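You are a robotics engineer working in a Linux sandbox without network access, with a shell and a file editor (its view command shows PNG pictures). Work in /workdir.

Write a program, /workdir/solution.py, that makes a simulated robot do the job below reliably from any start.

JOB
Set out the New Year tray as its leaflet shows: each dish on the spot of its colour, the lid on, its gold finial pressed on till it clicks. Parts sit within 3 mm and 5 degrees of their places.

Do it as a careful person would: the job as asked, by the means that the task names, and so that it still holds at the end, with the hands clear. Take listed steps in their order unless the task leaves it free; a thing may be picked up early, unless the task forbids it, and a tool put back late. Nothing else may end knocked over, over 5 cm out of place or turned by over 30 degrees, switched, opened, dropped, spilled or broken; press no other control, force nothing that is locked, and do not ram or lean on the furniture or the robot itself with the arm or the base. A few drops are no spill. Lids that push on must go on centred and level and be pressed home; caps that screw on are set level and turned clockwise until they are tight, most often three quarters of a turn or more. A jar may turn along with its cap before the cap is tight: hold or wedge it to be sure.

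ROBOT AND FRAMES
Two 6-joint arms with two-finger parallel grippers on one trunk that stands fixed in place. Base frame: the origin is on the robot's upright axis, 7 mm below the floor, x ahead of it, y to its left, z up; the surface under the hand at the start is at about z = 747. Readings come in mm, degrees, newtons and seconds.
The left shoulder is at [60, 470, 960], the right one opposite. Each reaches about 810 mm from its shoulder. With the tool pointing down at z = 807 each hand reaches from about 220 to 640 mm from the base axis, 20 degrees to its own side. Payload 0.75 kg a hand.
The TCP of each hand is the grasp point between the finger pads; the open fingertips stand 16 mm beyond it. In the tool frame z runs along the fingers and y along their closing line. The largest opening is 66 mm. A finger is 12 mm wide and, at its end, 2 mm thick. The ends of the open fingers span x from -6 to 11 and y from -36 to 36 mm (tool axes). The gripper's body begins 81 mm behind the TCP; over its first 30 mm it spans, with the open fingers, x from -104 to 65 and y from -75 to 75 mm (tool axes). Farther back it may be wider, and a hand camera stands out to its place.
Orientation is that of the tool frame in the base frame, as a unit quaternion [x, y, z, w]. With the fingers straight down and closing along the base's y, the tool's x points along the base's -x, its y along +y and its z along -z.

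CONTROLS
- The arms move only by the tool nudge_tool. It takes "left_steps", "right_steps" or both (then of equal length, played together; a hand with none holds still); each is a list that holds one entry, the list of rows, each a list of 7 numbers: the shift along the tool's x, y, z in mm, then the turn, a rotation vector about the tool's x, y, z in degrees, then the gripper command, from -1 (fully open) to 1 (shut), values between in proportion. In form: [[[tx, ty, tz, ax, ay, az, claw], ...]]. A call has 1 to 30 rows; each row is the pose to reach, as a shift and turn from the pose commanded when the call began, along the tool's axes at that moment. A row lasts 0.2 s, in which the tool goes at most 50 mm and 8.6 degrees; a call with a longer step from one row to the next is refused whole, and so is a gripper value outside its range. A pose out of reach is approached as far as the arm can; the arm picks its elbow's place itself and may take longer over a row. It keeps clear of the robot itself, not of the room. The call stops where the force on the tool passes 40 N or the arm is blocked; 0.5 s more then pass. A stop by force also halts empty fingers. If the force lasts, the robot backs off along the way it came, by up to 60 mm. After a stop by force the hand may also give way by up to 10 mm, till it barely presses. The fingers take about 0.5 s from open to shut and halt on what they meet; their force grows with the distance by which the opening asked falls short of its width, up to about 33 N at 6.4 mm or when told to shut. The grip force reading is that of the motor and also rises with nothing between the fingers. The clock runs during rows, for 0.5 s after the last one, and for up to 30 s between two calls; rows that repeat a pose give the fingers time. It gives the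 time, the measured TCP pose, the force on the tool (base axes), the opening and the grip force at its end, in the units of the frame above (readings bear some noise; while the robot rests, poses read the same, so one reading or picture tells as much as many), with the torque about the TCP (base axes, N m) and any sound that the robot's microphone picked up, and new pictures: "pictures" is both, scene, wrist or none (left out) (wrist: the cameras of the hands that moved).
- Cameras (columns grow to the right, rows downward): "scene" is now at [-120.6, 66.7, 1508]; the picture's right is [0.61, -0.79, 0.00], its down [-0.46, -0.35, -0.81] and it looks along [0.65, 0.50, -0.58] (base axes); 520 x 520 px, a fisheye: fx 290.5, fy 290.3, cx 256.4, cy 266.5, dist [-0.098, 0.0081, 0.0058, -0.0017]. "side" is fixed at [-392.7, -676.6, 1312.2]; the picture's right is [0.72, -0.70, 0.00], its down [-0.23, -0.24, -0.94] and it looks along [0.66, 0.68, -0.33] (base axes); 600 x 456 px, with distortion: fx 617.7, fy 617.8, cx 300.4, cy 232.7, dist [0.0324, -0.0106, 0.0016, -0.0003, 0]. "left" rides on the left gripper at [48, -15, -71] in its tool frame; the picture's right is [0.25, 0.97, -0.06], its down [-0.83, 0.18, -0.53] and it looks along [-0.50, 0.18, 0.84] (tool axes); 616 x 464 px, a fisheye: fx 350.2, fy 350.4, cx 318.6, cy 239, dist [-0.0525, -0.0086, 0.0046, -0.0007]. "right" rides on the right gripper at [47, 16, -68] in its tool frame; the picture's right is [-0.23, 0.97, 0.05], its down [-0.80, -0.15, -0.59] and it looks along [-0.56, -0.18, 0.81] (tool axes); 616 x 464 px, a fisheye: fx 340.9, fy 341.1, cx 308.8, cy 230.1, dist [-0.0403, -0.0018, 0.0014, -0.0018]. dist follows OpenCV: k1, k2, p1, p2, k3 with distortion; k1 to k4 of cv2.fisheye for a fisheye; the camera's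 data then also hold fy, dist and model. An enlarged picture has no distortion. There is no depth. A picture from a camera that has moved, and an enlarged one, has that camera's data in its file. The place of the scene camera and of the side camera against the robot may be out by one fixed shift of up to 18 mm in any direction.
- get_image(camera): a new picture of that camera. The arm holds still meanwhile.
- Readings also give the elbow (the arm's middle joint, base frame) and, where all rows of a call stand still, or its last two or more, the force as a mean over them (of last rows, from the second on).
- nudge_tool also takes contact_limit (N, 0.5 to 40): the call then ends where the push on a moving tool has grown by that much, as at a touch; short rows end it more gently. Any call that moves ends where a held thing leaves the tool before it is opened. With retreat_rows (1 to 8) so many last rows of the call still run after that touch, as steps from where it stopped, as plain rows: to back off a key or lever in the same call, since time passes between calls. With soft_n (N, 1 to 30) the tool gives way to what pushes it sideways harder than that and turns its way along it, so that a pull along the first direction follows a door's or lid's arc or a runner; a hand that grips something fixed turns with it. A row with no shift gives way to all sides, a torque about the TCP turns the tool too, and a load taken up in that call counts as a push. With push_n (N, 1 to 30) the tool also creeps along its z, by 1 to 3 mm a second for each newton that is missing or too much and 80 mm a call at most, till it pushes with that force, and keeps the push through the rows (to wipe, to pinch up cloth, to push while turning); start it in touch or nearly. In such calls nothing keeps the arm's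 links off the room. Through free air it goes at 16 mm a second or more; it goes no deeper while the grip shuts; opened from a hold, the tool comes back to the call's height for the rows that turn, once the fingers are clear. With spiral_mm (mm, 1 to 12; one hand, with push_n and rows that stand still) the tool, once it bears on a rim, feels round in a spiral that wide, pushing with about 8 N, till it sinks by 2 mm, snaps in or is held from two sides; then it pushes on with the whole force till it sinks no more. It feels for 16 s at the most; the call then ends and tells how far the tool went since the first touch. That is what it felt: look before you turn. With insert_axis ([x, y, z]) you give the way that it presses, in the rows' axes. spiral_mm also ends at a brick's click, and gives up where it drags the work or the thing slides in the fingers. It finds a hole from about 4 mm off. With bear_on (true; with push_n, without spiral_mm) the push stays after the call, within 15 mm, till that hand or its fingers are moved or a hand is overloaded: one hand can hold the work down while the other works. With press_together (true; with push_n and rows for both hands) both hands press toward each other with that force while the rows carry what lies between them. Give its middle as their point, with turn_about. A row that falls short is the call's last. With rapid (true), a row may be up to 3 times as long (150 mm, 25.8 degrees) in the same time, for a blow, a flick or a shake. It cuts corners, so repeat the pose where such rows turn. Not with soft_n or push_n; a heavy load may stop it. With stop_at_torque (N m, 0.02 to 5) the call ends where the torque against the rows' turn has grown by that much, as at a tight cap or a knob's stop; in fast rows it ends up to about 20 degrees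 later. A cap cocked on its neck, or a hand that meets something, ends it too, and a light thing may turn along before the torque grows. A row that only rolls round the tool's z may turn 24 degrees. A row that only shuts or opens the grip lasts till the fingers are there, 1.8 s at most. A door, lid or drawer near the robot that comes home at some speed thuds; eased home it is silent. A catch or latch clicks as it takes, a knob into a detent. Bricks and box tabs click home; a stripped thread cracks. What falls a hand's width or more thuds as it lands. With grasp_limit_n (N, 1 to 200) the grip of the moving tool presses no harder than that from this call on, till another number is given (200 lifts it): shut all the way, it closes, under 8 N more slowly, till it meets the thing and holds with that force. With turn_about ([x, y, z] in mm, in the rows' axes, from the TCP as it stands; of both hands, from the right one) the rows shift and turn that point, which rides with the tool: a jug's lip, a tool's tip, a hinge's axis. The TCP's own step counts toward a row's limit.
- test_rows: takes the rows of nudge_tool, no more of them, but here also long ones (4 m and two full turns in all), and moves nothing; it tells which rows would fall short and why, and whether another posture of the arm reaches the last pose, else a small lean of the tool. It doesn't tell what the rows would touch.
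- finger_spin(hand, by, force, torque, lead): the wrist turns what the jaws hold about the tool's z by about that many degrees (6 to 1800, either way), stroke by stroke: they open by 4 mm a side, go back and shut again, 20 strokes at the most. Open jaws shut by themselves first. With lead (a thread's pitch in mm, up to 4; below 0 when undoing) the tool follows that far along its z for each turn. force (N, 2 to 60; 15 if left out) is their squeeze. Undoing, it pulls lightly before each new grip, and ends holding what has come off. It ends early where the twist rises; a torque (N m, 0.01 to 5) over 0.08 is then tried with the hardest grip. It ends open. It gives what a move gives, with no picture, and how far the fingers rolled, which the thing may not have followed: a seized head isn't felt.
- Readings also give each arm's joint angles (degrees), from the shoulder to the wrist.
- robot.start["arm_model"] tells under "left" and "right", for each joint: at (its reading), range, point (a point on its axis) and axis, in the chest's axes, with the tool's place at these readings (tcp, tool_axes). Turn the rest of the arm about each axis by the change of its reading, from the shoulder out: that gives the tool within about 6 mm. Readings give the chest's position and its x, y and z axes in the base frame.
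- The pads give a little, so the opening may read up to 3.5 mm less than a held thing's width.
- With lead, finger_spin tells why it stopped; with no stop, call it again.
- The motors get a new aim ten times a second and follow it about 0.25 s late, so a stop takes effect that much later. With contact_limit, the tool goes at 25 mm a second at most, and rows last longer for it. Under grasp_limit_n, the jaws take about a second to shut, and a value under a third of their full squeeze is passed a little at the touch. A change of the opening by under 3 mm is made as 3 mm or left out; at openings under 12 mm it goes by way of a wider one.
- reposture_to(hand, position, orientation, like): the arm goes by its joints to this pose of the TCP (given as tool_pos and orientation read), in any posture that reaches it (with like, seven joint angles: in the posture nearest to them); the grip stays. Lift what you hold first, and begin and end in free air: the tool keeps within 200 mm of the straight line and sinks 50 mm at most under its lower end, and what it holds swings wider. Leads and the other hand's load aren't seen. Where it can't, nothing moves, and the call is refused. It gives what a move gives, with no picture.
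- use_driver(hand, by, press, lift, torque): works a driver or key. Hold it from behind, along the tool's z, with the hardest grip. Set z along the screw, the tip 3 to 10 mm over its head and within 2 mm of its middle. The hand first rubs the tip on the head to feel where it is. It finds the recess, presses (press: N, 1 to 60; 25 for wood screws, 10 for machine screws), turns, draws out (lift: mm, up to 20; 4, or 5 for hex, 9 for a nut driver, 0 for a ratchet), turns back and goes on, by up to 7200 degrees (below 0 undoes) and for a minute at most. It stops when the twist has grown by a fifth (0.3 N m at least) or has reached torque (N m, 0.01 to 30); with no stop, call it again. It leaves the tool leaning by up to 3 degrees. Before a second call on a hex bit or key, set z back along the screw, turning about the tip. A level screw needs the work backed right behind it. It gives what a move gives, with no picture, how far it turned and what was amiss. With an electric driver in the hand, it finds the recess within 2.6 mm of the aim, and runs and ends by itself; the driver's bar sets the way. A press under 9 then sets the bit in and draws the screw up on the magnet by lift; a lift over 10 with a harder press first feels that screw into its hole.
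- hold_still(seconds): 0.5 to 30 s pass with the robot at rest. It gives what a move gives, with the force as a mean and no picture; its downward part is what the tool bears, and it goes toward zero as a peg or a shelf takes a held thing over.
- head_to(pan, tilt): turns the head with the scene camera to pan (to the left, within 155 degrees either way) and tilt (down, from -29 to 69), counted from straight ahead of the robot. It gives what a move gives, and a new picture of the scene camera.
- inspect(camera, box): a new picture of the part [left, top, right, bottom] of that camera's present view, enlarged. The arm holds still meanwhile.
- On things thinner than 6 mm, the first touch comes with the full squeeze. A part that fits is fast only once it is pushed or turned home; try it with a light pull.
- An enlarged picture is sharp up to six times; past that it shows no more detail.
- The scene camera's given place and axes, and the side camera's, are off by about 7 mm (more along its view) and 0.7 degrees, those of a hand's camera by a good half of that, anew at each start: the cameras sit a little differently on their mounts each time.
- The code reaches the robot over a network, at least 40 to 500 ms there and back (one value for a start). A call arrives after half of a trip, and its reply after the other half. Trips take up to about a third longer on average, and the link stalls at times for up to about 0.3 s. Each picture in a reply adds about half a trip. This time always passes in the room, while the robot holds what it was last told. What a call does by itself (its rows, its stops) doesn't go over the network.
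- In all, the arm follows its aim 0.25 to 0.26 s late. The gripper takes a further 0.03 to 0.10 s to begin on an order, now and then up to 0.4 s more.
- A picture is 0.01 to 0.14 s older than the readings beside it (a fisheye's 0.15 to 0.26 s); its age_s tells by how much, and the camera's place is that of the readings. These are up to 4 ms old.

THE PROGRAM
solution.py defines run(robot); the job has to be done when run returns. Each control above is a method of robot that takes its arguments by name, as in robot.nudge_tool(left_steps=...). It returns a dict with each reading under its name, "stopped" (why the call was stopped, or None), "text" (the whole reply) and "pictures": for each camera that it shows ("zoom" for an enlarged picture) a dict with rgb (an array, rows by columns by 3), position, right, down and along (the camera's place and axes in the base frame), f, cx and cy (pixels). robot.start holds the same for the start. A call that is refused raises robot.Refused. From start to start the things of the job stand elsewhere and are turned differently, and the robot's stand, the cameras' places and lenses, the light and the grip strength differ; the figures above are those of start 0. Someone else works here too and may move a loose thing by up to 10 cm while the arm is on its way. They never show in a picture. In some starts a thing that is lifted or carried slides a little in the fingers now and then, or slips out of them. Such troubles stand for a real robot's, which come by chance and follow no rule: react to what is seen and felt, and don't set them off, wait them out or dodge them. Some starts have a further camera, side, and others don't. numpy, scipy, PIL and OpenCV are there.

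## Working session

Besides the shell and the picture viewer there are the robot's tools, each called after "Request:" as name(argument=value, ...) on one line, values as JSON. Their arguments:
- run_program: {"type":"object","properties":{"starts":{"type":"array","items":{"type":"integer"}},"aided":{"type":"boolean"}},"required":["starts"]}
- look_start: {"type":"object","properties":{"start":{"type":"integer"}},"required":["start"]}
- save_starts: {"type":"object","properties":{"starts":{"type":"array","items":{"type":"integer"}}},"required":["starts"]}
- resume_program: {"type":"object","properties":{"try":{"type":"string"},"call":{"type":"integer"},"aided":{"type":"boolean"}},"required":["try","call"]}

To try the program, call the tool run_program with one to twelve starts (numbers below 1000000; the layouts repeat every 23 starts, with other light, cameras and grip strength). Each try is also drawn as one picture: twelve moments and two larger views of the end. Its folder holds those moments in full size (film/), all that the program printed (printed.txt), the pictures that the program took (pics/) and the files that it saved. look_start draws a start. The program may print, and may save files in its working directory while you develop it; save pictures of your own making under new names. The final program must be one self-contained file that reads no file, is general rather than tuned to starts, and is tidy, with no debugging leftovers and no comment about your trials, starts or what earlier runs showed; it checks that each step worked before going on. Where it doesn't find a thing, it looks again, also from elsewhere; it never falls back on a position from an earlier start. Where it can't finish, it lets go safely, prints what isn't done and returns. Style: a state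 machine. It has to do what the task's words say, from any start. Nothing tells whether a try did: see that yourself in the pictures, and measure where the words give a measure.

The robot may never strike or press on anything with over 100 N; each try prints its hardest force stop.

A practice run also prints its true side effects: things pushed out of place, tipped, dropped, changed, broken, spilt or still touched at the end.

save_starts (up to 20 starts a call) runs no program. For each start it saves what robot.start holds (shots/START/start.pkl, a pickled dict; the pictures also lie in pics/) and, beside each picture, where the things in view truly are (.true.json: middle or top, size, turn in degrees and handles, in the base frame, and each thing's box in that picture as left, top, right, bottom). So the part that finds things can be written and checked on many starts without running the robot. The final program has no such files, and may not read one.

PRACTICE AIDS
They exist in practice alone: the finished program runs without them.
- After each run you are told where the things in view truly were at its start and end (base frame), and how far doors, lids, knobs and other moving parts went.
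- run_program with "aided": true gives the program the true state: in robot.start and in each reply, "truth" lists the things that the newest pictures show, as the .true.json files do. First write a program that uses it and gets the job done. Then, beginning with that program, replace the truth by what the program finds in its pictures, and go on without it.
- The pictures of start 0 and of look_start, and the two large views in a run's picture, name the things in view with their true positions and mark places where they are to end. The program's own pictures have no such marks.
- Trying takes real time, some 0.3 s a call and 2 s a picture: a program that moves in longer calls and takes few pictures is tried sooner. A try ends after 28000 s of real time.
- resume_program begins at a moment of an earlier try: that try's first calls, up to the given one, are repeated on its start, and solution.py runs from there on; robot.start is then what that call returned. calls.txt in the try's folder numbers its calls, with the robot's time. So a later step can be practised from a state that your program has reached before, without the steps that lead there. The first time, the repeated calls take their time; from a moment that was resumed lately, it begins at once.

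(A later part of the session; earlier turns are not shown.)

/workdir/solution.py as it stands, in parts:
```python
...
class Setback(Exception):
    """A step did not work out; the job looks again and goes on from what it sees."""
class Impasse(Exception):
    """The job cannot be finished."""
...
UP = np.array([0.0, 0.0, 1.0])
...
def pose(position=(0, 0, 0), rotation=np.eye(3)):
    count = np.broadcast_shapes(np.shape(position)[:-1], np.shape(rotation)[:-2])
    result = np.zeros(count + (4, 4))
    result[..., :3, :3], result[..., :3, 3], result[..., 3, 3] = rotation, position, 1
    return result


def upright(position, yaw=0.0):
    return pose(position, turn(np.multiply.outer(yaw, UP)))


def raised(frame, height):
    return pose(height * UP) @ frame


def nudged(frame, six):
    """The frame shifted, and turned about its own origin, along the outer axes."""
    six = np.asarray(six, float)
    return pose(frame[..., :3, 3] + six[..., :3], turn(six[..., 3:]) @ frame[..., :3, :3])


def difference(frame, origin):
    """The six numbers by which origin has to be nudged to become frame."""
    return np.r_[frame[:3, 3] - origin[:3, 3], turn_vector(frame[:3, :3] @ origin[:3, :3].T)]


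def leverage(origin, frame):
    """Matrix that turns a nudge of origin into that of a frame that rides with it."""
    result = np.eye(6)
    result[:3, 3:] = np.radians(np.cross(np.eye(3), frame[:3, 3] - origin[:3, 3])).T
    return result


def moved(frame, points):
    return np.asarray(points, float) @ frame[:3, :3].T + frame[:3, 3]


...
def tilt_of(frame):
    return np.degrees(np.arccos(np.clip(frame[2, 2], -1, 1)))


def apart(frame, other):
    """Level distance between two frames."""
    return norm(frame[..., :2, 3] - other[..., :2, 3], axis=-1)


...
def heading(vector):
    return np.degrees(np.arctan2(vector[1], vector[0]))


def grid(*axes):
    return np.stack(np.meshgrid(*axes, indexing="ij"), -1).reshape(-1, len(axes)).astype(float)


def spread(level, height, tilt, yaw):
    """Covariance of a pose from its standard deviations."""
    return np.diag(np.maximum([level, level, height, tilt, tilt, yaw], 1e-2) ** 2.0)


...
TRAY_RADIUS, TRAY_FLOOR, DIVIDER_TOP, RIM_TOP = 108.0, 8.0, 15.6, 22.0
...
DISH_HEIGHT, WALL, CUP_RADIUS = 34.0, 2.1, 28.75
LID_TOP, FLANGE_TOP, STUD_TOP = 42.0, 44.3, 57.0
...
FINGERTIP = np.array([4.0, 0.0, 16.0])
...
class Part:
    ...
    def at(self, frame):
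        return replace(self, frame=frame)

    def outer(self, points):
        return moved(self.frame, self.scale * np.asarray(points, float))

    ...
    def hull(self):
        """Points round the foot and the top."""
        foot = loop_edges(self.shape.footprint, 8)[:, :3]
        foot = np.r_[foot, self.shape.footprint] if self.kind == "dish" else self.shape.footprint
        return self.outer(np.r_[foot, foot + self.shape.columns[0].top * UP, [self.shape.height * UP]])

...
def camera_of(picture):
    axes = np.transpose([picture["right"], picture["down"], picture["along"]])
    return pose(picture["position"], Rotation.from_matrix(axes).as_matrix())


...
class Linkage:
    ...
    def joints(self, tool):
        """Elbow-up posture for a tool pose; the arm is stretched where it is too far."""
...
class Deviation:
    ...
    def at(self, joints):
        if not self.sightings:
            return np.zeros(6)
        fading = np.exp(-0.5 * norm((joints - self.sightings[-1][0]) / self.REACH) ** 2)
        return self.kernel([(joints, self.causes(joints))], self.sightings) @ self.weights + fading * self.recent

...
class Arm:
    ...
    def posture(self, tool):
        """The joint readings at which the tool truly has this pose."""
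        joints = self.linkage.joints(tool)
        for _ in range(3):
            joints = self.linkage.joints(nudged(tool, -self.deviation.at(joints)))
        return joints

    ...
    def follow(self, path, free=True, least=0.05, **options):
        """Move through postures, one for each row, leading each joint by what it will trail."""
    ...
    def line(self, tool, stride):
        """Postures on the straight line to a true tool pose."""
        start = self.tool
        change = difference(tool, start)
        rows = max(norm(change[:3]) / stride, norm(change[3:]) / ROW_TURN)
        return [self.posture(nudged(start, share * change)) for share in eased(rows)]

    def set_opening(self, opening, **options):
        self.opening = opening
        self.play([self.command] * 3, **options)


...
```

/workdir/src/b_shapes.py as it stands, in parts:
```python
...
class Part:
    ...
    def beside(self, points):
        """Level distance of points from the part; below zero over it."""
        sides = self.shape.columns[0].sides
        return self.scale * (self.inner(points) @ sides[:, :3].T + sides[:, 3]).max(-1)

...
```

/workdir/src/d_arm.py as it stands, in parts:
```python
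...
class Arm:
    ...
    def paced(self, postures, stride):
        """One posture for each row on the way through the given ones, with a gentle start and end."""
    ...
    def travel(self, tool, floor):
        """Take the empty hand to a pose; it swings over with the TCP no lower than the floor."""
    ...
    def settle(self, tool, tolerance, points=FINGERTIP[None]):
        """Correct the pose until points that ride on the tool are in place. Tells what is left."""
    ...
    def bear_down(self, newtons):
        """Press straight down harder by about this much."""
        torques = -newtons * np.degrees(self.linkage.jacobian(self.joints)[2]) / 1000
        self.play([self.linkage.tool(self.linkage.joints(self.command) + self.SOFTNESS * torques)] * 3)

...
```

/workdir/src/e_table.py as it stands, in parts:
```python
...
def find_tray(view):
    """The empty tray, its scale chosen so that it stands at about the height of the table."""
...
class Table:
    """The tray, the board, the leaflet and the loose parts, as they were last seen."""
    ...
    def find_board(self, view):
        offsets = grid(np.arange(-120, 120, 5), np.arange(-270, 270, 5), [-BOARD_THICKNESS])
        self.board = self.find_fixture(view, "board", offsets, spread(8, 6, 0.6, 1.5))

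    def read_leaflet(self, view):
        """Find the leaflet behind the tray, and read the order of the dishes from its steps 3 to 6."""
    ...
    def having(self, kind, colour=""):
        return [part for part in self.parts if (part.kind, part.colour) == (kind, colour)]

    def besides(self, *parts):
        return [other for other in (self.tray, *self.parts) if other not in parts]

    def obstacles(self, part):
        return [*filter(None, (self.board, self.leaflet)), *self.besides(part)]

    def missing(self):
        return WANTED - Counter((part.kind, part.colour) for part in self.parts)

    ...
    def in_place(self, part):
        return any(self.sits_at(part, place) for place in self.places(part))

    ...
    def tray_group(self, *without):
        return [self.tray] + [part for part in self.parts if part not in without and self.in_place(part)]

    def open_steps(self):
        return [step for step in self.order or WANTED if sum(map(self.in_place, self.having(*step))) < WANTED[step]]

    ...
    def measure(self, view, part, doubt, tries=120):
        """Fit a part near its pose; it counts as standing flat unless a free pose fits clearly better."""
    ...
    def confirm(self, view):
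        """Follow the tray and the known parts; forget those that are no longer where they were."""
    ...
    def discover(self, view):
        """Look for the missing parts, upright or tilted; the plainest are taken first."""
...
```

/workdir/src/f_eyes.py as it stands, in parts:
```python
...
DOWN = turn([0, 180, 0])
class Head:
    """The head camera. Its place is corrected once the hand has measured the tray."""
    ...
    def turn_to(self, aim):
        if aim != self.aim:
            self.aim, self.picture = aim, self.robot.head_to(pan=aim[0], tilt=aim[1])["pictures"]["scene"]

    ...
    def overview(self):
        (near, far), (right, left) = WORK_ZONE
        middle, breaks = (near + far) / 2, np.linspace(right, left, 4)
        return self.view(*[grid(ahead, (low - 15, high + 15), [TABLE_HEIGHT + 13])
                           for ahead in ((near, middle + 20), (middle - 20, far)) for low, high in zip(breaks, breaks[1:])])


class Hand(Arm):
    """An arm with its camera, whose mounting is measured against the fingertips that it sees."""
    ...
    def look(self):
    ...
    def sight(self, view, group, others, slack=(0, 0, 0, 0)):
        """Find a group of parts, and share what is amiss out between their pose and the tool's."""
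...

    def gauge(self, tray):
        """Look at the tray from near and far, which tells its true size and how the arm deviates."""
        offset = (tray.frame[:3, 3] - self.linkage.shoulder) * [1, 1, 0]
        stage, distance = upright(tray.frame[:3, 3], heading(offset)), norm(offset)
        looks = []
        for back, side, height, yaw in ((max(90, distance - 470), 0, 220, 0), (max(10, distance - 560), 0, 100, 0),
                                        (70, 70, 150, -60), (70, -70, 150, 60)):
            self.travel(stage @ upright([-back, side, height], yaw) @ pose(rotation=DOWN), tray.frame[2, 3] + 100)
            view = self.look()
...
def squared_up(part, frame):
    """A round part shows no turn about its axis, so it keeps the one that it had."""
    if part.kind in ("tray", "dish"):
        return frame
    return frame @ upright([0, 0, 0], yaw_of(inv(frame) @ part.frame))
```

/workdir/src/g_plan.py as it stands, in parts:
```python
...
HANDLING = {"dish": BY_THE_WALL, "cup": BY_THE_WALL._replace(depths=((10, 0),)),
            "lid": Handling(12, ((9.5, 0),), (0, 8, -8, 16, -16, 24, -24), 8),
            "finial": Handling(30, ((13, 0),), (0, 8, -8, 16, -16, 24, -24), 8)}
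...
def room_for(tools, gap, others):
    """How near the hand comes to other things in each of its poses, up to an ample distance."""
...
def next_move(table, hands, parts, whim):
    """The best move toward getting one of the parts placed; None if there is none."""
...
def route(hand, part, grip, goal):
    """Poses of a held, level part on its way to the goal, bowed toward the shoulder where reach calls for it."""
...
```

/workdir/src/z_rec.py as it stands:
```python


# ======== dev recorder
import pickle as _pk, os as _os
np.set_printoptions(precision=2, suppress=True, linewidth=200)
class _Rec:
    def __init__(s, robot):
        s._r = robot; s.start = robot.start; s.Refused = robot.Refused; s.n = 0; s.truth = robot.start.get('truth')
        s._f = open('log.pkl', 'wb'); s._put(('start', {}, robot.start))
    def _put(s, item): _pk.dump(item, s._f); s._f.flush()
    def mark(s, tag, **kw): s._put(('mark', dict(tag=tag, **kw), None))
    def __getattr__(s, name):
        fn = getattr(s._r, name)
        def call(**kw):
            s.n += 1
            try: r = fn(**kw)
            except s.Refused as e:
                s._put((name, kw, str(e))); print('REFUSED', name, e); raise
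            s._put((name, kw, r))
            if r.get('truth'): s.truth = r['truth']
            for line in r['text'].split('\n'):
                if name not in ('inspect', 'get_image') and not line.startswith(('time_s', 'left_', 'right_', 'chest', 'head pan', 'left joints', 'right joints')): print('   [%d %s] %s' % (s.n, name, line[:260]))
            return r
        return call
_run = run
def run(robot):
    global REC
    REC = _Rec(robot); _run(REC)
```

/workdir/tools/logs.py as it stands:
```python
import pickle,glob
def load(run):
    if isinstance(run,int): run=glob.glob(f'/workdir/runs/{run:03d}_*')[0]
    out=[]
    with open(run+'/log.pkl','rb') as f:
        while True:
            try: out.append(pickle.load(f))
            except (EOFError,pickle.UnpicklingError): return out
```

```bash
cd /workdir && cat > src/h_job.py <<'E'


# ---------------------------------------------------------------- the job

MOST_MOVES, MOST_SETBACKS_IN_A_ROW = 60, 8
TRAVEL_HEIGHT, HOVER = 125.0, 50.0


class Job:
    """The state machine. Each state is a method that does one step and returns the next state."""

    def __init__(self, robot):
        self.robot, self.head = robot, Head(robot)
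        self.hands = [Hand(robot, side) for side in ("left", "right")]
        self.table = None
        self.surveyed = self.clicked = False
        self.moves = self.setbacks = 0
        self.hand = self.part = self.grip = self.origin = self.anchor = self.target = None
        self.holding = self.placing = self.returning = False

    def run(self):
        state = self.prepare
        while state:
            try:
                state = state()
            except (Setback, self.robot.Refused) as trouble:
                print(f"Setback in {state.__name__}: {trouble}")
                self.setbacks += 1
                state = self.recover if self.setbacks <= MOST_SETBACKS_IN_A_ROW else self.give_up
            except Impasse as trouble:
                print(f"Cannot go on: {trouble}")
                state = self.give_up

    # ---- looking round

    def prepare(self):
        """Find and measure the tray, then the board and the leaflet."""
        self.park()
        for aim in Head.AIMS:
            self.head.turn_to(aim)
            view = self.head.overview()
            rough = find_tray(view)
            if rough:
                break
        else:
            raise Impasse("the tray is not to be seen")
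        tray = min(self.hands, key=lambda hand: norm(rough.frame[:3, 3] - hand.linkage.shoulder)).gauge(rough)
        seen = inv(rough.frame) @ view.camera
        view.camera = tray.frame @ pose(seen[:3, 3] * tray.scale / rough.scale, seen[:3, :3])
        self.head.correction = view.camera @ inv(camera_of(self.head.picture))
        table = Table(view, tray)
        table.find_board(view)
        self.park()
        for aim in Head.AIMS:
            self.head.turn_to(aim)
            table.read_leaflet(self.head.view(tray.frame[:3, 3] + grid((170, 380), (-330, 300), (0, 270))))
            if table.leaflet:
                self.table = table
                table.discover(view)
                self.surveyed = not table.missing()
                return self.choose if self.surveyed else self.survey
        raise Impasse("the leaflet cannot be read")

    def survey(self):
        """See where everything is now, looking from elsewhere for what is missing."""
        self.park()
        for aim in Head.AIMS:
            self.head.turn_to(aim)
            view = self.head.overview()
            if self.table.confirm(view):
                self.table.discover(view)
                self.surveyed = True
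                if not self.table.missing():
                    return self.choose
        if not self.surveyed:
            raise Setback("the tray is no longer to be seen")
        return self.search

    def search(self):
        """Look for the missing parts with the hand cameras."""
        for hand in self.hands:
            self.park(but=hand)
            toward = heading(self.table.tray.frame[:3, 3] - hand.linkage.shoulder)
            for azimuth in (toward - 40, toward - 10, min(toward + 30, 40)):
                stage = upright([*hand.linkage.shoulder[:2], self.table.level], azimuth)
                hand.travel(stage @ pose([430, 0, 190], DOWN), self.floor)
                self.table.discover(hand.look())
                if not self.table.missing():
                    return self.choose
        return self.choose

    def choose(self):
        """Plan the next move, in the leaflet's order."""
        table, steps = self.table, self.table.open_steps()
        if not self.surveyed and (not steps or steps[0][0] == "lid"):
            return self.survey
        if not steps and self.clicked:
            return self.finish
        step = steps[0] if steps else ("finial", "")
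        parts = [part for part in table.having(*step) if not (steps and table.in_place(part))]
        move = next_move(table, self.hands, parts, self.setbacks) if parts else None
        if move is None and not self.surveyed:
            return self.survey
        if move is None:
            raise Setback(f"the {' '.join(step[::-1]).strip()} " + ("cannot be taken" if parts else "is not to be seen"))
        self.moves += 1
        if self.moves > MOST_MOVES:
            raise Impasse("the parts do not stay in their places")
        self.hand, self.part, self.grip = move.hand, move.part, move.grip
        self.head_for(move.place)
        return self.approach

    # ---- moving one part

    def approach(self):
        """Hover over the part and find it with the hand camera."""
        hand, part, planned = self.hand, self.part, self.part.frame
        self.park(but=hand)
        hand.opening = self.width + 14
        hand.travel(raised(part.frame, HOVER) @ self.grip, self.floor)
        view = self.find_part()
        if norm(part.hull() - part.at(planned).hull(), axis=1).max() > 9:
            self.surveyed = False
            return self.choose
        for other in self.table.besides(part, *self.table.tray_group()):
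            if other.beside(moved(part.frame @ self.grip, FINGERTIP)) < 25:
                hand.sight(view, [other], self.table.besides(other))
        return self.grasp

    def grasp(self):
        """Straddle the part, shut the fingers and check that it is between them."""
        hand, part = self.hand, self.part
        room = room_for((part.frame @ self.grip)[None], self.width + 8, self.table.obstacles(part))[0]
        if room < 7:
            hand.opening = self.width + max(room + 4, 7)
        for _ in range(4):
            hand.settle(part.frame @ raised(self.grip, 19), 1.2)
            self.find_part()
            if apart(hand.tool, part.frame @ raised(self.grip, 19)) < 2.5:
                break
        else:
            raise Setback(f"the hand does not come to rest over the {part}")
        self.surveyed = False
        hand.move(part.frame @ self.grip, 6)
        if hand.settle(part.frame @ self.grip, 1.0) > 2.2:
            raise Setback(f"the fingers do not get down on the {part}")
        hand.set_opening(0)
        if not self.has_hold():
            hand.set_opening(hand.gap + 6)
            raise Setback(f"the fingers did not close on the {part}")
        self.holding, self.returning, self.origin = True, False, part.frame
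        self.grip = self.grip @ pose((inv(part.frame @ self.grip) @ hand.tool)[:3, 3] * [1, 0, 1])
        return self.lift

    def lift(self):
        """Raise the part a little and see how it hangs in the fingers."""
        self.hand.move(raised(self.hand.tool, 10), 4)
        self.check_hold(self.hand.look())
        return self.carry

    def carry(self):
        """Take the part, level, to above its goal, passing just over what stands in the way."""
        hand, part = self.hand, self.part
        part.frame = hand.tool @ inv(self.grip)
        others = self.table.besides(part)
        way = route(hand, part, self.grip, raised(self.goal, 40))
        tops = [other.hull()[:, 2].max() for other in others if other.beside(way[:, :3, 3]).min() < part.radius + 15]
        way[:, 2, 3] = max([self.table.level + DISH_HEIGHT * part.scale, *tops]) + 11
        rise = hand.line(hand.tool, way[0] @ self.grip)
        hand.follow(hand.paced(rise, 12))
        hand.follow(hand.paced([hand.posture(frame @ self.grip) for frame in way], 22))
        self.watch()
        return self.lower

    def lower(self):
        """Bring the part down, lining it up above each edge that it has to pass."""
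        hand, part = self.hand, self.part
        for _ in range(4):
            for height in self.gates():
                self.line_up(height)
            height = self.release_height()
            hand.move(raised(self.goal, height - 0.5) @ self.grip, 3, free=False)
            for _ in range(2):
                if hand.tool[2, 3] > (self.goal @ self.grip)[2, 3] + height + 1.2:
                    hand.bear_down(2.5)
            self.watch()
            errors = part.outer(part.shape.footprint) - part.at(self.goal).outer(part.shape.footprint)
            if errors[:, 2].max() < height + (3.5 if self.placing else 6):
                return self.press if self.placing and part.kind == "finial" else self.release
            hand.move(raised(hand.tool, 8), 4)
        raise Setback(f"the {part} does not go down into its place")

    def press(self):
        """Press the finial on, harder and harder, till it clicks."""
        hand, resting = self.hand, self.hand.command
        for _ in range(16):
            hand.bear_down(3)
            if self.clicked or hand.force[2] > 35:
                break
            self.clicked = bool(hand.reply.get("heard"))
        hand.play([resting] * 3)
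        return self.release

    def release(self):
        """Let go, draw back and check where the part stands."""
        hand, part, table = self.hand, self.part, self.table
        self.let_go()
        part.frame = self.goal
        view = hand.look()
        self.find_anchor(view)
        fit, seen = table.measure(view, part, spread(2.5, 2.5, 3, 2.5))
        if fit.match < 0.45:
            raise Setback(f"the {part} is not where it was put")
        part.frame, part.doubt = seen.frame, seen.doubt
        if self.placing and not table.in_place(part):
            raise Setback(f"the {part} does not sit in its place")
        if self.placing and part.kind == "finial" and not self.clicked:
            raise Setback("the finial has not clicked")
        if self.returning:
            return self.survey
        if self.placing:
            self.setbacks = 0
        return self.choose

    # ---- trouble and the end

    def recover(self):
        """Put back what is still held, then look at everything again."""
        self.surveyed = False
        if self.holding and not self.has_hold():
            self.holding = False
            self.table.parts.remove(self.part)
        if self.holding and not self.returning:
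            self.head_for(self.origin)
            self.returning = True
            return self.carry
        self.set_down()
        return self.survey if self.table else self.prepare

    def give_up(self):
        for step in (self.set_down, self.park):
            try:
                step()
            except (Setback, self.robot.Refused) as trouble:
                print(f"While clearing away: {trouble}")
        steps = (self.table.open_steps() if self.table else WANTED) or [("finial's click", "")]
        print("Not done:", ", ".join(" ".join(step[::-1]).strip() for step in steps))

    def finish(self):
        self.park()
        print("Done: the dishes are on their spots, the lid is on and the finial has clicked.")

    # ---- helpers of the states

    @property
    def floor(self):
        return (self.table.level if self.table else TABLE_HEIGHT + 30) + TRAVEL_HEIGHT

    @property
    def width(self):
        return HANDLING[self.part.kind].width * self.part.scale

    @property
    def goal(self):
        return self.anchor.frame @ self.target if self.placing else self.target

    def head_for(self, place):
        """A place in the tray or on the lid moves with it; any other is fixed."""
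        self.placing = self.table.in_place(self.part.at(place))
        self.anchor = self.table.having("lid")[0] if self.placing and self.part.kind == "finial" else self.table.tray
        self.target = inv(self.anchor.frame) @ place if self.placing else place

    def park(self, but=None):
        for hand in self.hands:
            if hand is not but:
                hand.park(self.floor)

    def has_hold(self):
        return max(self.width - 4, 0.8) < self.hand.gap < self.width + 2.5

    def find_part(self):
        view, others = self.hand.look(), self.table.besides(self.part)
        if not any(self.hand.sight(view, [self.part], others, slack) for slack in ((0, 0, 0, 0), (10, 8, 6, 10), (40, 1, 0, 25))):
            raise Setback(f"the {self.part} is not where it was")
        return view

    def find_anchor(self, view):
        """Check the hand's pose against the tray or the lid, or against the parts round a free spot."""
        hand, table = self.hand, self.table
        if not self.placing:
            for other in sorted(table.besides(self.part, *table.tray_group()), key=lambda other: apart(other.frame, self.goal))[:2]:
                hand.sight(view, [other], table.besides(other))
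            return
        group = table.tray_group(self.part) if self.anchor is table.tray else [self.anchor]
        if not any(hand.sight(view, group, table.besides(*group), slack) for slack in ((0, 0, 0, 0), (30, 0, 0, 5))):
            raise Setback(f"the {self.anchor} is not where it was")

    def check_hold(self, view):
        if not self.has_hold():
            raise Setback(f"the {self.part} has slipped out")
        self.grip = self.hand.grip_on(view, self.part, self.grip)
        self.part.frame = self.hand.tool @ inv(self.grip)

    def watch(self):
        """See the held part and its goal in one picture."""
        view = self.hand.look()
        self.check_hold(view)
        self.find_anchor(view)
        self.part.frame = self.hand.tool @ inv(self.grip)

    def gates(self):
        """Heights over the goal at which the part's foot is just above edges that it has to pass."""
        edges = {"cup": [DIVIDER_TOP - TRAY_FLOOR], "dish": [DISH_HEIGHT, RIM_TOP - TRAY_FLOOR, DIVIDER_TOP - TRAY_FLOOR],
                 "lid": [DISH_HEIGHT, RIM_TOP - TRAY_FLOOR], "finial": [STUD_TOP - FLANGE_TOP]}
        return self.part.scale * np.array(edges[self.part.kind] if self.placing else [DISH_HEIGHT]) + 3

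    def line_up(self, height):
        """Bring the held part to so high over its goal, until the camera agrees."""
        hand, part = self.hand, self.part
        tolerance = 0.8 if self.placing and height < 25 else 1.8
        for attempt in range(4):
            foot = moved(inv(self.grip), part.scale * part.shape.footprint)
            hand.settle(raised(self.goal, height) @ self.grip, 0.8 * tolerance, foot)
            self.watch()
            errors = part.outer(part.shape.footprint) - part.at(self.goal).outer(part.shape.footprint)
            if norm(errors[:, :2], axis=1).max() < tolerance * (1.2 + 0.3 * attempt):
                return

    def release_height(self):
        """Between close neighbours the part is let go a little high, where the fingers have room to open."""
        heights = np.arange(0, 4.0)
        tools = np.array([raised(self.goal, height) @ self.grip for height in heights])
        room = room_for(tools, self.width + 2 * HANDLING[self.part.kind].release, self.table.besides(self.part))
        return heights[min((room < -0.7).sum(), len(heights) - 1)]

    def let_go(self):
        hand = self.hand
        hand.set_opening(hand.gap + 2 * HANDLING[self.part.kind].release)
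        self.holding = False
        tool = hand.tool
        hand.move(raised(tool, 14), 4)
        hand.move(raised(tool, HOVER), 20)

    def set_down(self):
        """As a last resort, lower what is held onto whatever is under it, and let go."""
        if self.holding:
            hand = self.hand
            for _ in range(30):
                before = hand.tool
                hand.move(raised(before, -5), 3, free=False)
                if hand.tool[2, 3] > before[2, 3] - 1:
                    break
            self.let_go()


def run(robot):
    Job(robot).run()
E
python - <<'E'
s=open('/workdir/src/f_eyes.py').read()
s=s.replace('''    def gauge(self''','''    def grip_on(self, view, part, grip):
        """The tool's pose in the frame of the part that it holds, as the camera sees it."""
        tool = self.tool
        part = part.at(tool @ inv(grip))
        axes = leverage(tool @ pose(FINGERTIP - 5 * UP), part.frame) @ np.kron(np.eye(2), tool[:3, :3])
        play = axes @ np.diag(np.square([1.0, 0.3, 0.8, 1.0, 1.5, 1.5])) @ axes.T
        for looseness, tries in ((2, 150), (6, 900)):
            fit = view.fit([part], looseness ** 2 * play, tries=tries)
            if fit.match > 0.6:
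                break
        if fit.match < 0.45:
            raise Setback(f"the {part} is not to be seen in the fingers")
        surprise, noise = difference(squared_up(part, fit.frame), part.frame), 16 * inv(fit.information + 0.01 * np.eye(6))
        play = play * max(1, surprise @ solve(play + noise, surprise) / 3)
        return inv(nudged(part.frame, play @ solve(play + noise, surprise))) @ tool

    def gauge(self''')
open('/workdir/src/f_eyes.py','w').write(s)
E
cat >> src/z_rec.py <<'E'

def _wrap(cls, name, after=None, before=None):
    fn = getattr(cls, name)
    def call(self, *a, **k):
        pre = before(self, *a, **k) if before else None
        r = fn(self, *a, **k)
        if after: after(self, r, pre, *a, **k)
        return r
    call.__name__ = name; setattr(cls, name, call)
_F = [None]; _f1 = lambda v: ' '.join('%.1f' % x for x in v)
def _fitlog(s, r, pre, parts, doubt, others=(), tries=120):
    _F[0] = r
    if s.focal < 500 and parts[0].kind != 'fingers':
        d = lambda P: [(p.kind, p.frame, p.scale, p.colour) for p in P]
        REC.mark('fit', camera=s.camera, parts=d(parts), others=d(others), doubt=doubt, tries=tries, fit=tuple(r), n=REC.n)
_wrap(View, 'fit', _fitlog)
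_wrap(Hand, 'look', lambda s, r, pre: REC.mark('look', mount=s.mount, gap=s.gap, side=s.side, reading=s.reading, tool=s.tool, n=REC.n))
_wrap(Hand, 'sight', lambda s, r, pre, view, group, *a: print('     #%d sight %s %s m%.2f n%d sur [%s] moved [%s]' % (REC.n, group[0], 'ok' if r else 'FAIL', _F[0].match, _F[0].points, _f1(difference(squared_up(group[0].at(pre), _F[0].frame), pre)), _f1(difference(group[0].frame, pre)))), lambda s, view, group, *a: group[0].frame)
_wrap(Hand, 'grip_on', lambda s, r, pre, view, part, grip: print('     #%d held m%.2f n%d change [%s] gap %.1f' % (REC.n, _F[0].match, _F[0].points, _f1(difference(inv(r) @ grip @ pose(FINGERTIP), pose(FINGERTIP))), s.gap)))
_wrap(Arm, 'settle', lambda s, r, pre, tool, *a: print('     #%d settle %d calls left %.1f [%s]' % (REC.n, REC.n - pre, r, _f1(difference(s.tool, tool)))), lambda s, *a: REC.n)
_wrap(Arm, 'follow', lambda s, r, pre, path, free=True: REC.mark('follow', side=s.side, before=pre, goal=path[-1], rows=len(path), joints=s.joints, command=s.linkage.joints(s.command), lags=s.lags.copy(), free=free, n=REC.n), lambda s, *a, **k: (s.joints, s.linkage.joints(s.command)))
_wrap(Arm, 'bear_down', lambda s, r, pre, n: print('     #%d bear F [%s] at [%s] %s' % (REC.n, _f1(s.force), _f1(s.reading[:3, 3]), s.reply.get('heard'))))
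_wrap(Job, 'watch', lambda s, r, pre: print('     #%d OFF [%s]' % (REC.n, _f1(difference(s.part.frame, s.goal)))))
_wrap(Job, 'release', lambda s, r, pre: print('  => %s %s [%s] m%.2f' % (s.part, 'PLACED' if s.placing else 'parked', _f1(difference(inv(s.goal) @ s.part.frame, np.eye(4))), _F[0].match)))
_wrap(Job, 'choose', lambda s, r, pre: r.__name__ == 'approach' and print('  MOVE %s by %s from [%s] to [%s] placing %s lean %.0f site [%s]' % (s.part, s.hand.side, _f1(s.part.frame[:3, 3]), _f1(s.goal[:3, 3]), s.placing, 180 - tilt_of(s.grip), _f1(moved(s.grip, FINGERTIP)))))
_wrap(Table, 'discover', lambda s, r, pre, v: print('     discover: was missing', dict(pre) if len(pre) < 5 else 'all', 'now', dict(s.missing()), [(str(p), _f1(p.frame[:3, 3]), round(tilt_of(p.frame))) for p in s.parts[11 - sum(pre.values()):]] if len(pre) < 5 else s.scale), lambda s, v: s.missing())
for _n in 'prepare survey search choose approach grasp lift carry lower press release recover give_up finish'.split():
    _wrap(Job, _n, None, lambda s, _n=_n: (REC.mark('state', name=_n, n=REC.n, part=str(s.part)), print('  #%d %s' % (REC.n, _n))))
E
cat > build.sh <<'E'
#!/bin/sh
cd /workdir; if [ "$1" = final ]; then cat src/[a-y]_*.py > solution.py; else cat src/[a-y]_*.py src/z_rec.py > solution.py; fi; python -c "import ast;ast.parse(open('solution.py').read())" && wc -l solution.py
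E
chmod +x build.sh; ./build.sh
```

```text
1828 solution.py
```

Request:
run_program(starts=[3], aided=true)

```text
start 3: the program ran to its end; ended at 617 s after 422 calls; force stops 0; side effects: none; picture: runs/013_start3/film.png
truly, at the start (base frame, mm): new year tray middle [447.0, 362.0, 756.0], turned -84.0 degrees; candy cup middle [423.0, 116.0, 762.0], turned 12.0 degrees; peanut roll dish middle [546.0, 171.0, 762.0], turned 150.0 degrees; roast peanut dish middle [296.0, -22.0, 762.0], turned -79.0 degrees; sesame ball dish middle [541.0, 81.0, 762.0], turned 111.0 degrees; green pea dish middle [559.0, -19.0, 762.0], turned 15.0 degrees; peanut roll dish middle [260.0, 336.0, 762.0], turned -16.0 degrees; roast peanut dish middle [311.0, 99.0, 762.0], turned 69.0 degrees; sesame ball dish middle [280.0, 231.0, 762.0], turned -23.0 degrees; green pea dish middle [453.0, 3.0, 762.0], turned 76.0 degrees; window lid middle [365.0, 686.0, 773.0], turned -61.0 degrees; lid finial middle [244.0, 445.0, 759.0], turned -94.0 degrees; new year tray board middle [418.0, 333.0, 739.0], turned -85.0 degrees
truly, at the end (base frame, mm): new year tray middle [448.0, 363.0, 756.0], turned -83.0 degrees; candy cup middle [448.0, 363.0, 771.0], turned 39.0 degrees; peanut roll dish middle [455.0, 299.0, 769.0], turned -83.0 degrees; roast peanut dish middle [498.0, 323.0, 769.0], turned -38.0 degrees; sesame ball dish middle [385.0, 355.0, 769.0], turned -173.0 degrees; green pea dish middle [488.0, 414.0, 769.0], turned 52.0 degrees; peanut roll dish middle [440.0, 427.0, 769.0], turned 97.0 degrees; roast peanut dish middle [397.0, 403.0, 769.0], turned 142.0 degrees; sesame ball dish middle [512.0, 371.0, 769.0], turned 7.0 degrees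; green pea dish middle [408.0, 312.0, 769.0], turned -129.0 degrees; window lid middle [447.0, 363.0, 781.0], turned -109.0 degrees; lid finial middle [447.0, 363.0, 810.0], turned -91.0 degrees
0.0 -0.0]
     #382 OFF [-0.2 0.4 17.0 -0.0 -0.0 -0.1]
     #384 held m0.88 n120 change [0.4 -0.1 -0.0 -0.0 -0.4 -0.0] gap 10.9
     #384 sight tray ok m0.54 n1091 sur [-0.8 0.4 0.8 0.4 0.3 -0.0] moved [-0.2 0.0 0.0 0.0 0.0 -0.0]
     #384 OFF [-0.9 0.3 -0.2 -0.1 -0.5 0.2]
  #384 release
     #388 sight tray ok m0.55 n1303 sur [0.1 0.2 1.3 0.1 0.1 0.1] moved [0.2 0.0 0.0 -0.0 0.0 0.0]
  => lid PLACED [-0.7 0.4 -0.0 -0.0 -0.0 -0.0] m0.85
  #388 choose
  MOVE finial by left from [235.4 446.3 746.6] to [439.2 365.4 797.9] placing True lean 8 site [-0.4 0.7 16.2]
  #388 approach
     #390 sight finial ok m0.82 n56 sur [-1.0 -0.0 1.9 0.4 0.2 0.0] moved [-0.5 -0.1 0.1 0.0 0.0 -0.0]
  #390 grasp
     #391 settle 1 calls left 0.3 [0.2 0.0 0.7 0.0 -0.3 -0.0]
     #392 sight finial ok m0.90 n52 sur [-0.8 0.2 1.2 0.1 0.4 0.0] moved [-0.2 0.1 0.1 0.0 0.0 0.0]
     #393 settle 0 calls left 0.9 [0.8 -0.4 0.7 0.0 -0.1 -0.2]
  #394 lift
     #396 held m0.94 n33 change [0.3 0.0 -0.5 -0.1 0.6 -0.0] gap 27.7
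  #396 carry
     #399 held m0.91 n32 change [-0.1 -0.0 -0.1 0.1 0.3 0.0] gap 27.7
     #399 sight lid ok m0.93 n142 sur [-0.4 -0.0 0.3 0.1 -0.2 -0.0] moved [-0.4 -0.0 0.1 0.0 -0.0 0.0]
     #399 OFF [-0.3 0.9 22.5 -0.2 0.2 -0.1]
  #399 lower
     #401 settle 2 calls left 0.4 [-0.3 -0.3 -0.3 0.0 -0.1 -0.2]
     #402 held m0.87 n32 change [0.0 0.0 -0.1 0.0 0.2 0.0] gap 27.7
     #402 sight lid ok m0.93 n136 sur [0.2 -0.1 -0.2 0.1 -0.3 0.0] moved [0.0 -0.1 -0.0 0.0 -0.0 0.0]
     #402 OFF [-0.2 -0.2 15.3 -0.1 0.1 -0.3]
     #404 bear F [-1.1 0.7 14.8] at [452.8 360.4 829.8] None
     #405 bear F [-1.3 0.8 15.7] at [452.8 360.4 829.7] None
     #406 held m0.84 n35 change [0.2 -0.0 -0.1 0.1 0.6 0.0] gap 27.7
     #406 sight lid ok m0.93 n131 sur [-0.1 0.3 -0.4 0.1 -0.3 -0.0] moved [-0.1 0.1 -0.1 0.0 -0.0 0.0]
     #406 OFF [0.4 -0.1 2.5 -0.1 0.4 -0.1]
  #406 press
     #407 bear F [-1.3 0.4 18.6] at [452.8 360.4 829.6] None
     #408 bear F [-0.6 0.9 20.1] at [452.9 360.4 829.5] None
   [409 nudge_tool] heard: snap
     #409 bear F [0.1 0.5 20.7] at [452.6 360.4 828.4] snap
     #410 bear F [-0.1 0.8 23.9] at [452.6 360.4 828.3] None
  #411 release
     #415 sight lid ok m0.88 n159 sur [-0.3 -0.3 0.6 -0.0 0.1 0.0] moved [-0.1 -0.1 0.1 -0.0 0.0 -0.0]
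  => finial PLACED [0.1 -0.2 -0.0 0.0 0.0 -0.7] m0.90
  #415 choose
  #415 survey
     discover: was missing {} now {} []
  #422 choose
  #422 finish
Done: the dishes are on their spots, the lid is on and the finial has clicked.
```

View /workdir/runs/013_start3/film.png

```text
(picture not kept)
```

```bash
cd /workdir && wc -l src/*; du -sh runs/013_start3; df -h . | tail -1; grep -E "MOVE|=>|Setback|FAIL|nudge_tool|reposture" runs/013_start3/printed.txt | cut -c1-150; grep -n "MOVE" runs/013_start3/printed.txt | sed -n 8,9p | cut -c1-20
```

```text
  118 src/a_base.py
  254 src/b_shapes.py
  236 src/c_vision.py
  288 src/d_arm.py
  215 src/e_table.py
  134 src/f_eyes.py
  170 src/g_plan.py
  357 src/h_job.py
   56 src/z_rec.py
 1828 total
192M	runs/013_start3
/dev/vda        252G  2.4G   79G   3% /
  MOVE cup by left from [416.7 118.3 746.6] to [439.0 364.5 754.5] placing True lean 0 site [19.1 -19.1 23.5]
  => cup PLACED [-1.0 0.0 -0.0 -0.0 0.0 -1.5] m0.83
  MOVE green dish by left from [539.1 174.1 746.6] to [446.4 300.2 754.5] placing True lean 0 site [29.6 8.7 23.5]
  => green dish PLACED [-0.4 -1.5 -0.0 0.0 0.0 -0.2] m0.89
  MOVE green dish by left from [251.7 336.6 746.6] to [430.7 429.7 754.5] placing True lean 13 site [-5.1 -21.0 24.4]
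     #75 sight green dish FAIL m0.11 n226 sur [6.7 4.5 0.8 0.3 -0.5 1.3] moved [0.0 0.0 0.0 0.0 0.0 0.0]
  MOVE green dish by left from [282.7 385.3 746.4] to [430.7 429.7 754.5] placing True lean 13 site [-5.1 -21.0 24.4]
  => green dish PLACED [0.1 1.0 0.0 -0.0 -0.0 0.5] m0.88
  MOVE white dish by left from [290.1 -21.1 746.6] to [489.8 325.0 754.5] placing True lean 0 site [-4.2 21.4 23.5]
  => white dish PLACED [-1.8 -1.0 0.0 0.0 -0.0 -0.2] m0.80
  MOVE white dish by left from [305.1 99.9 746.6] to [388.0 405.0 754.5] placing True lean 13 site [-3.2 21.8 24.4]
  => white dish PLACED [0.1 -0.1 -0.0 -0.0 0.0 0.3] m0.97
  MOVE blue dish by left from [273.3 231.5 746.6] to [503.7 372.9 754.4] placing True lean 13 site [-5.1 21.0 24.4]
  => blue dish PLACED [-1.1 0.0 0.0 0.0 -0.0 -0.2] m0.90
  MOVE blue dish by left from [534.2 84.2 746.6] to [374.9 357.0 754.5] placing True lean 13 site [29.7 7.7 24.4]
  => blue dish PLACED [-1.4 0.2 -0.0 -0.0 0.0 0.3] m0.93
  MOVE yellow dish by left from [447.7 4.6 746.6] to [400.0 313.7 754.5] placing True lean 13 site [29.7 7.7 24.4]
  => yellow dish PLACED [-0.0 0.2 -0.0 -0.0 0.0 -0.3] m0.97
  MOVE yellow dish by right from [553.1 -16.3 746.6] to [320.0 110.0 746.6] placing False lean 25 site [-10.1 18.9 25.2]
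Setback in grasp: the fingers do not get down on the yellow dish
  MOVE yellow dish by right from [552.7 -16.3 746.6] to [300.0 80.0 746.6] placing False lean 25 site [-10.1 18.9 25.2]
     #298 sight finial FAIL m0.00 n0 sur [0.0 0.0 0.0 0.0 0.0 0.0] moved [0.0 0.0 0.0 0.0 0.0 0.0]
     #298 sight lid FAIL m0.00 n0 sur [0.0 0.0 0.0 0.0 0.0 0.0] moved [0.0 0.0 0.0 0.0 0.0 0.0]
     #300 sight finial FAIL m0.00 n0 sur [0.0 0.0 0.0 0.0 0.0 0.0] moved [0.0 0.0 0.0 0.0 0.0 0.0]
     #300 sight lid FAIL m0.00 n0 sur [0.0 0.0 0.0 0.0 0.0 0.0] moved [0.0 0.0 0.0 0.0 0.0 0.0]
     #304 sight finial FAIL m0.00 n0 sur [0.0 0.0 0.0 0.0 0.0 0.0] moved [0.0 0.0 0.0 0.0 0.0 0.0]
     #304 sight lid FAIL m0.00 n0 sur [0.0 0.0 0.0 0.0 0.0 0.0] moved [0.0 0.0 0.0 0.0 0.0 0.0]
     #308 sight finial FAIL m0.00 n0 sur [0.0 0.0 0.0 0.0 0.0 0.0] moved [0.0 0.0 0.0 0.0 0.0 0.0]
     #308 sight lid FAIL m0.00 n0 sur [0.0 0.0 0.0 0.0 0.0 0.0] moved [0.0 0.0 0.0 0.0 0.0 0.0]
  => yellow dish parked [2.5 1.5 0.0 0.0 0.0 0.9] m0.76
  MOVE yellow dish by left from [302.5 81.5 746.6] to [479.8 416.3 754.5] placing True lean 0 site [29.6 -8.7 23.5]
Setback in grasp: the fingers do not get down on the yellow dish
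  MOVE yellow dish by left from [300.8 80.6 746.6] to [479.8 416.3 754.5] placing True lean 0 site [29.6 -8.7 23.5]
  => yellow dish PLACED [-0.3 -0.3 0.0 -0.0 -0.0 0.0] m0.90
  MOVE lid by left from [354.5 688.4 746.6] to [440.0 365.0 754.5] placing True lean 0 site [0.0 0.0 46.5]
  => lid PLACED [-0.7 0.4 -0.0 -0.0 -0.0 -0.0] m0.85
  MOVE finial by left from [235.4 446.3 746.6] to [439.2 365.4 797.9] placing True lean 8 site [-0.4 0.7 16.2]
   [409 nudge_tool] heard: snap
  => finial PLACED [0.1 -0.2 -0.0 0.0 0.0 -0.7] m0.90
220:  MOVE blue dish
257:  MOVE yellow di
```

```bash
cd /workdir && ls runs/013_start3; du -sh runs/013_start3/*; sed -n 220,256p runs/013_start3/printed.txt | cut -c1-130; grep -B7 "Setback" runs/013_start3/printed.txt | cut -c1-130; cat > tools/fl.py <<'E'
exec(open('/workdir/tools/dev.py').read())
L=load(sys.argv[1]);a,b=map(int,sys.argv[2:4])
for i,(n,k,r) in enumerate(L):
    if n=='mark' and k['tag']=='follow' and a<=k['n']<=b:
        q0,c0=k['before'];print(k['n'],k['rows'],'want',k['goal']-q0,'miss',k['joints']-k['goal'],'lag',k['command']-k['joints'],'F',L[i-1][2][k['side']+'_force'])
E
```

```text
calls.txt
film
film.png
log.pkl
pics
printed.txt
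solution.py
12K	runs/013_start3/calls.txt
2.0M	runs/013_start3/film
924K	runs/013_start3/film.png
127M	runs/013_start3/log.pkl
62M	runs/013_start3/pics
32K	runs/013_start3/printed.txt
92K	runs/013_start3/solution.py
  MOVE blue dish by left from [534.2 84.2 746.6] to [374.9 357.0 754.5] placing True lean 13 site [29.7 7.7 24.4]
  #198 approach
     #201 sight blue dish ok m0.93 n219 sur [1.7 -1.0 0.2 -0.6 0.1 0.2] moved [1.3 -0.5 0.0 -0.0 0.0 0.2]
  #201 grasp
     #204 settle 3 calls left 1.2 [-0.1 1.1 -1.1 -0.0 0.0 0.4]
     #205 sight blue dish ok m0.88 n206 sur [-0.2 -0.6 0.3 -0.5 0.3 -0.0] moved [-0.0 -0.2 0.0 -0.0 -0.0 0.0]
     #209 settle 3 calls left 0.9 [0.7 -0.6 -0.3 -0.1 0.1 -0.2]
  #210 lift
     #212 held m0.89 n149 change [-0.1 -0.2 0.2 -0.3 -0.4 -0.2] gap 2.0
  #212 carry
     #215 held m0.77 n148 change [0.0 0.2 -0.3 0.4 0.3 0.0] gap 2.0
     #215 sight tray ok m0.67 n882 sur [1.5 0.9 0.3 0.0 -0.1 0.2] moved [0.3 0.1 0.0 -0.0 0.0 0.1]
     #215 OFF [-0.9 -1.2 44.4 -0.2 0.5 -0.2]
  #215 lower
     #216 settle 1 calls left 0.3 [0.1 -0.2 0.2 -0.0 0.2 0.1]
     #217 held m0.75 n148 change [-0.0 0.0 -0.2 0.2 0.1 -0.0] gap 2.0
     #217 sight tray ok m0.66 n837 sur [0.2 -0.1 -0.3 0.0 -0.1 0.0] moved [0.0 -0.0 -0.0 -0.0 -0.0 0.0]
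     #217 OFF [-0.3 -0.0 36.6 0.0 0.4 0.2]
     #218 settle 1 calls left 0.7 [0.5 -0.5 0.6 -0.0 0.1 0.3]
     #219 held m0.79 n148 change [0.0 -0.0 -0.1 0.1 0.1 0.0] gap 2.0
     #219 sight tray ok m0.63 n776 sur [0.3 -0.2 -0.3 -0.0 -0.1 -0.1] moved [0.1 -0.0 -0.0 -0.0 -0.0 -0.0]
     #219 OFF [0.2 -0.6 17.6 -0.1 0.3 0.3]
     #224 settle 5 calls left 1.4 [1.1 -0.8 1.9 0.0 0.0 -0.1]
     #225 held m0.81 n148 change [0.0 0.0 -0.1 -0.0 0.0 0.0] gap 2.0
     #225 sight tray ok m0.61 n743 sur [-0.0 0.2 -0.2 0.0 -0.0 -0.0] moved [-0.0 0.1 -0.0 -0.0 -0.0 -0.0]
     #225 OFF [1.1 -1.2 12.1 -0.2 0.0 -0.1]
     #226 settle 1 calls left 0.7 [0.3 0.1 -0.6 -0.0 -0.4 0.2]
     #227 held m0.79 n148 change [-0.0 -0.0 -0.0 0.1 -0.2 0.0] gap 2.0
     #227 sight tray ok m0.62 n741 sur [0.2 -0.1 -0.2 0.0 -0.1 -0.1] moved [0.0 -0.0 -0.0 -0.0 -0.0 -0.0]
     #227 OFF [0.3 0.2 10.2 -0.4 -0.3 0.3]
     #229 held m0.77 n148 change [-0.0 -0.0 0.0 -0.1 -0.1 0.0] gap 2.0
     #229 sight tray ok m0.58 n700 sur [-0.1 0.1 0.2 -0.2 0.1 0.1] moved [0.0 0.1 0.0 -0.0 0.0 0.0]
     #229 OFF [1.5 -0.1 0.2 -0.4 -0.4 0.2]
  #229 release
     #233 sight tray ok m0.66 n1149 sur [0.1 -0.3 0.1 -0.1 0.1 0.0] moved [0.1 -0.1 0.0 -0.0 0.0 0.0]
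  => blue dish PLACED [-1.4 0.2 -0.0 -0.0 0.0 0.3] m0.93
  #233 choose
     #261 sight yellow dish ok m0.73 n295 sur [2.9 -3.6 -7.3 3.7 2.0 -2.5] moved [0.9 -1.1 -0.0 0.0 0.0 -0.4]
  #261 grasp
     #264 settle 3 calls left 1.5 [-1.2 0.9 -1.4 -0.2 0.1 0.2]
     #265 sight yellow dish ok m0.71 n253 sur [0.9 0.8 3.7 -0.0 0.5 -0.2] moved [1.1 0.6 0.2 -0.0 0.0 -0.1]
     #269 settle 4 calls left 1.6 [-1.1 -0.4 -3.2 -0.2 0.4 0.1]
     #270 sight yellow dish ok m0.74 n255 sur [-0.9 -0.3 1.2 -0.0 0.1 0.0] moved [-0.2 -0.1 0.1 -0.0 0.0 -0.0]
     #276 settle 5 calls left 2.8 [-0.7 -2.6 -2.7 -0.5 0.3 0.1]
Setback in grasp: the fingers do not get down on the yellow dish
--
  MOVE yellow dish by left from [302.5 81.5 746.6] to [479.8 416.3 754.5] placing True lean 0 site [29.6 -8.7 23.5]
  #308 approach
     #311 sight yellow dish ok m0.80 n239 sur [-1.7 0.2 0.1 -0.2 -0.5 1.0] moved [-1.6 0.3 0.0 -0.0 -0.0 0.8]
  #311 grasp
     #312 settle 1 calls left 0.6 [0.6 -0.1 0.6 -0.2 -0.2 -0.1]
     #313 sight yellow dish ok m0.77 n222 sur [0.2 -0.4 0.0 0.4 -0.0 -0.6] moved [0.1 -0.3 -0.0 0.0 0.0 -0.3]
     #319 settle 5 calls left 3.2 [-0.3 3.0 -2.0 0.6 0.2 -0.2]
Setback in grasp: the fingers do not get down on the yellow dish
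```

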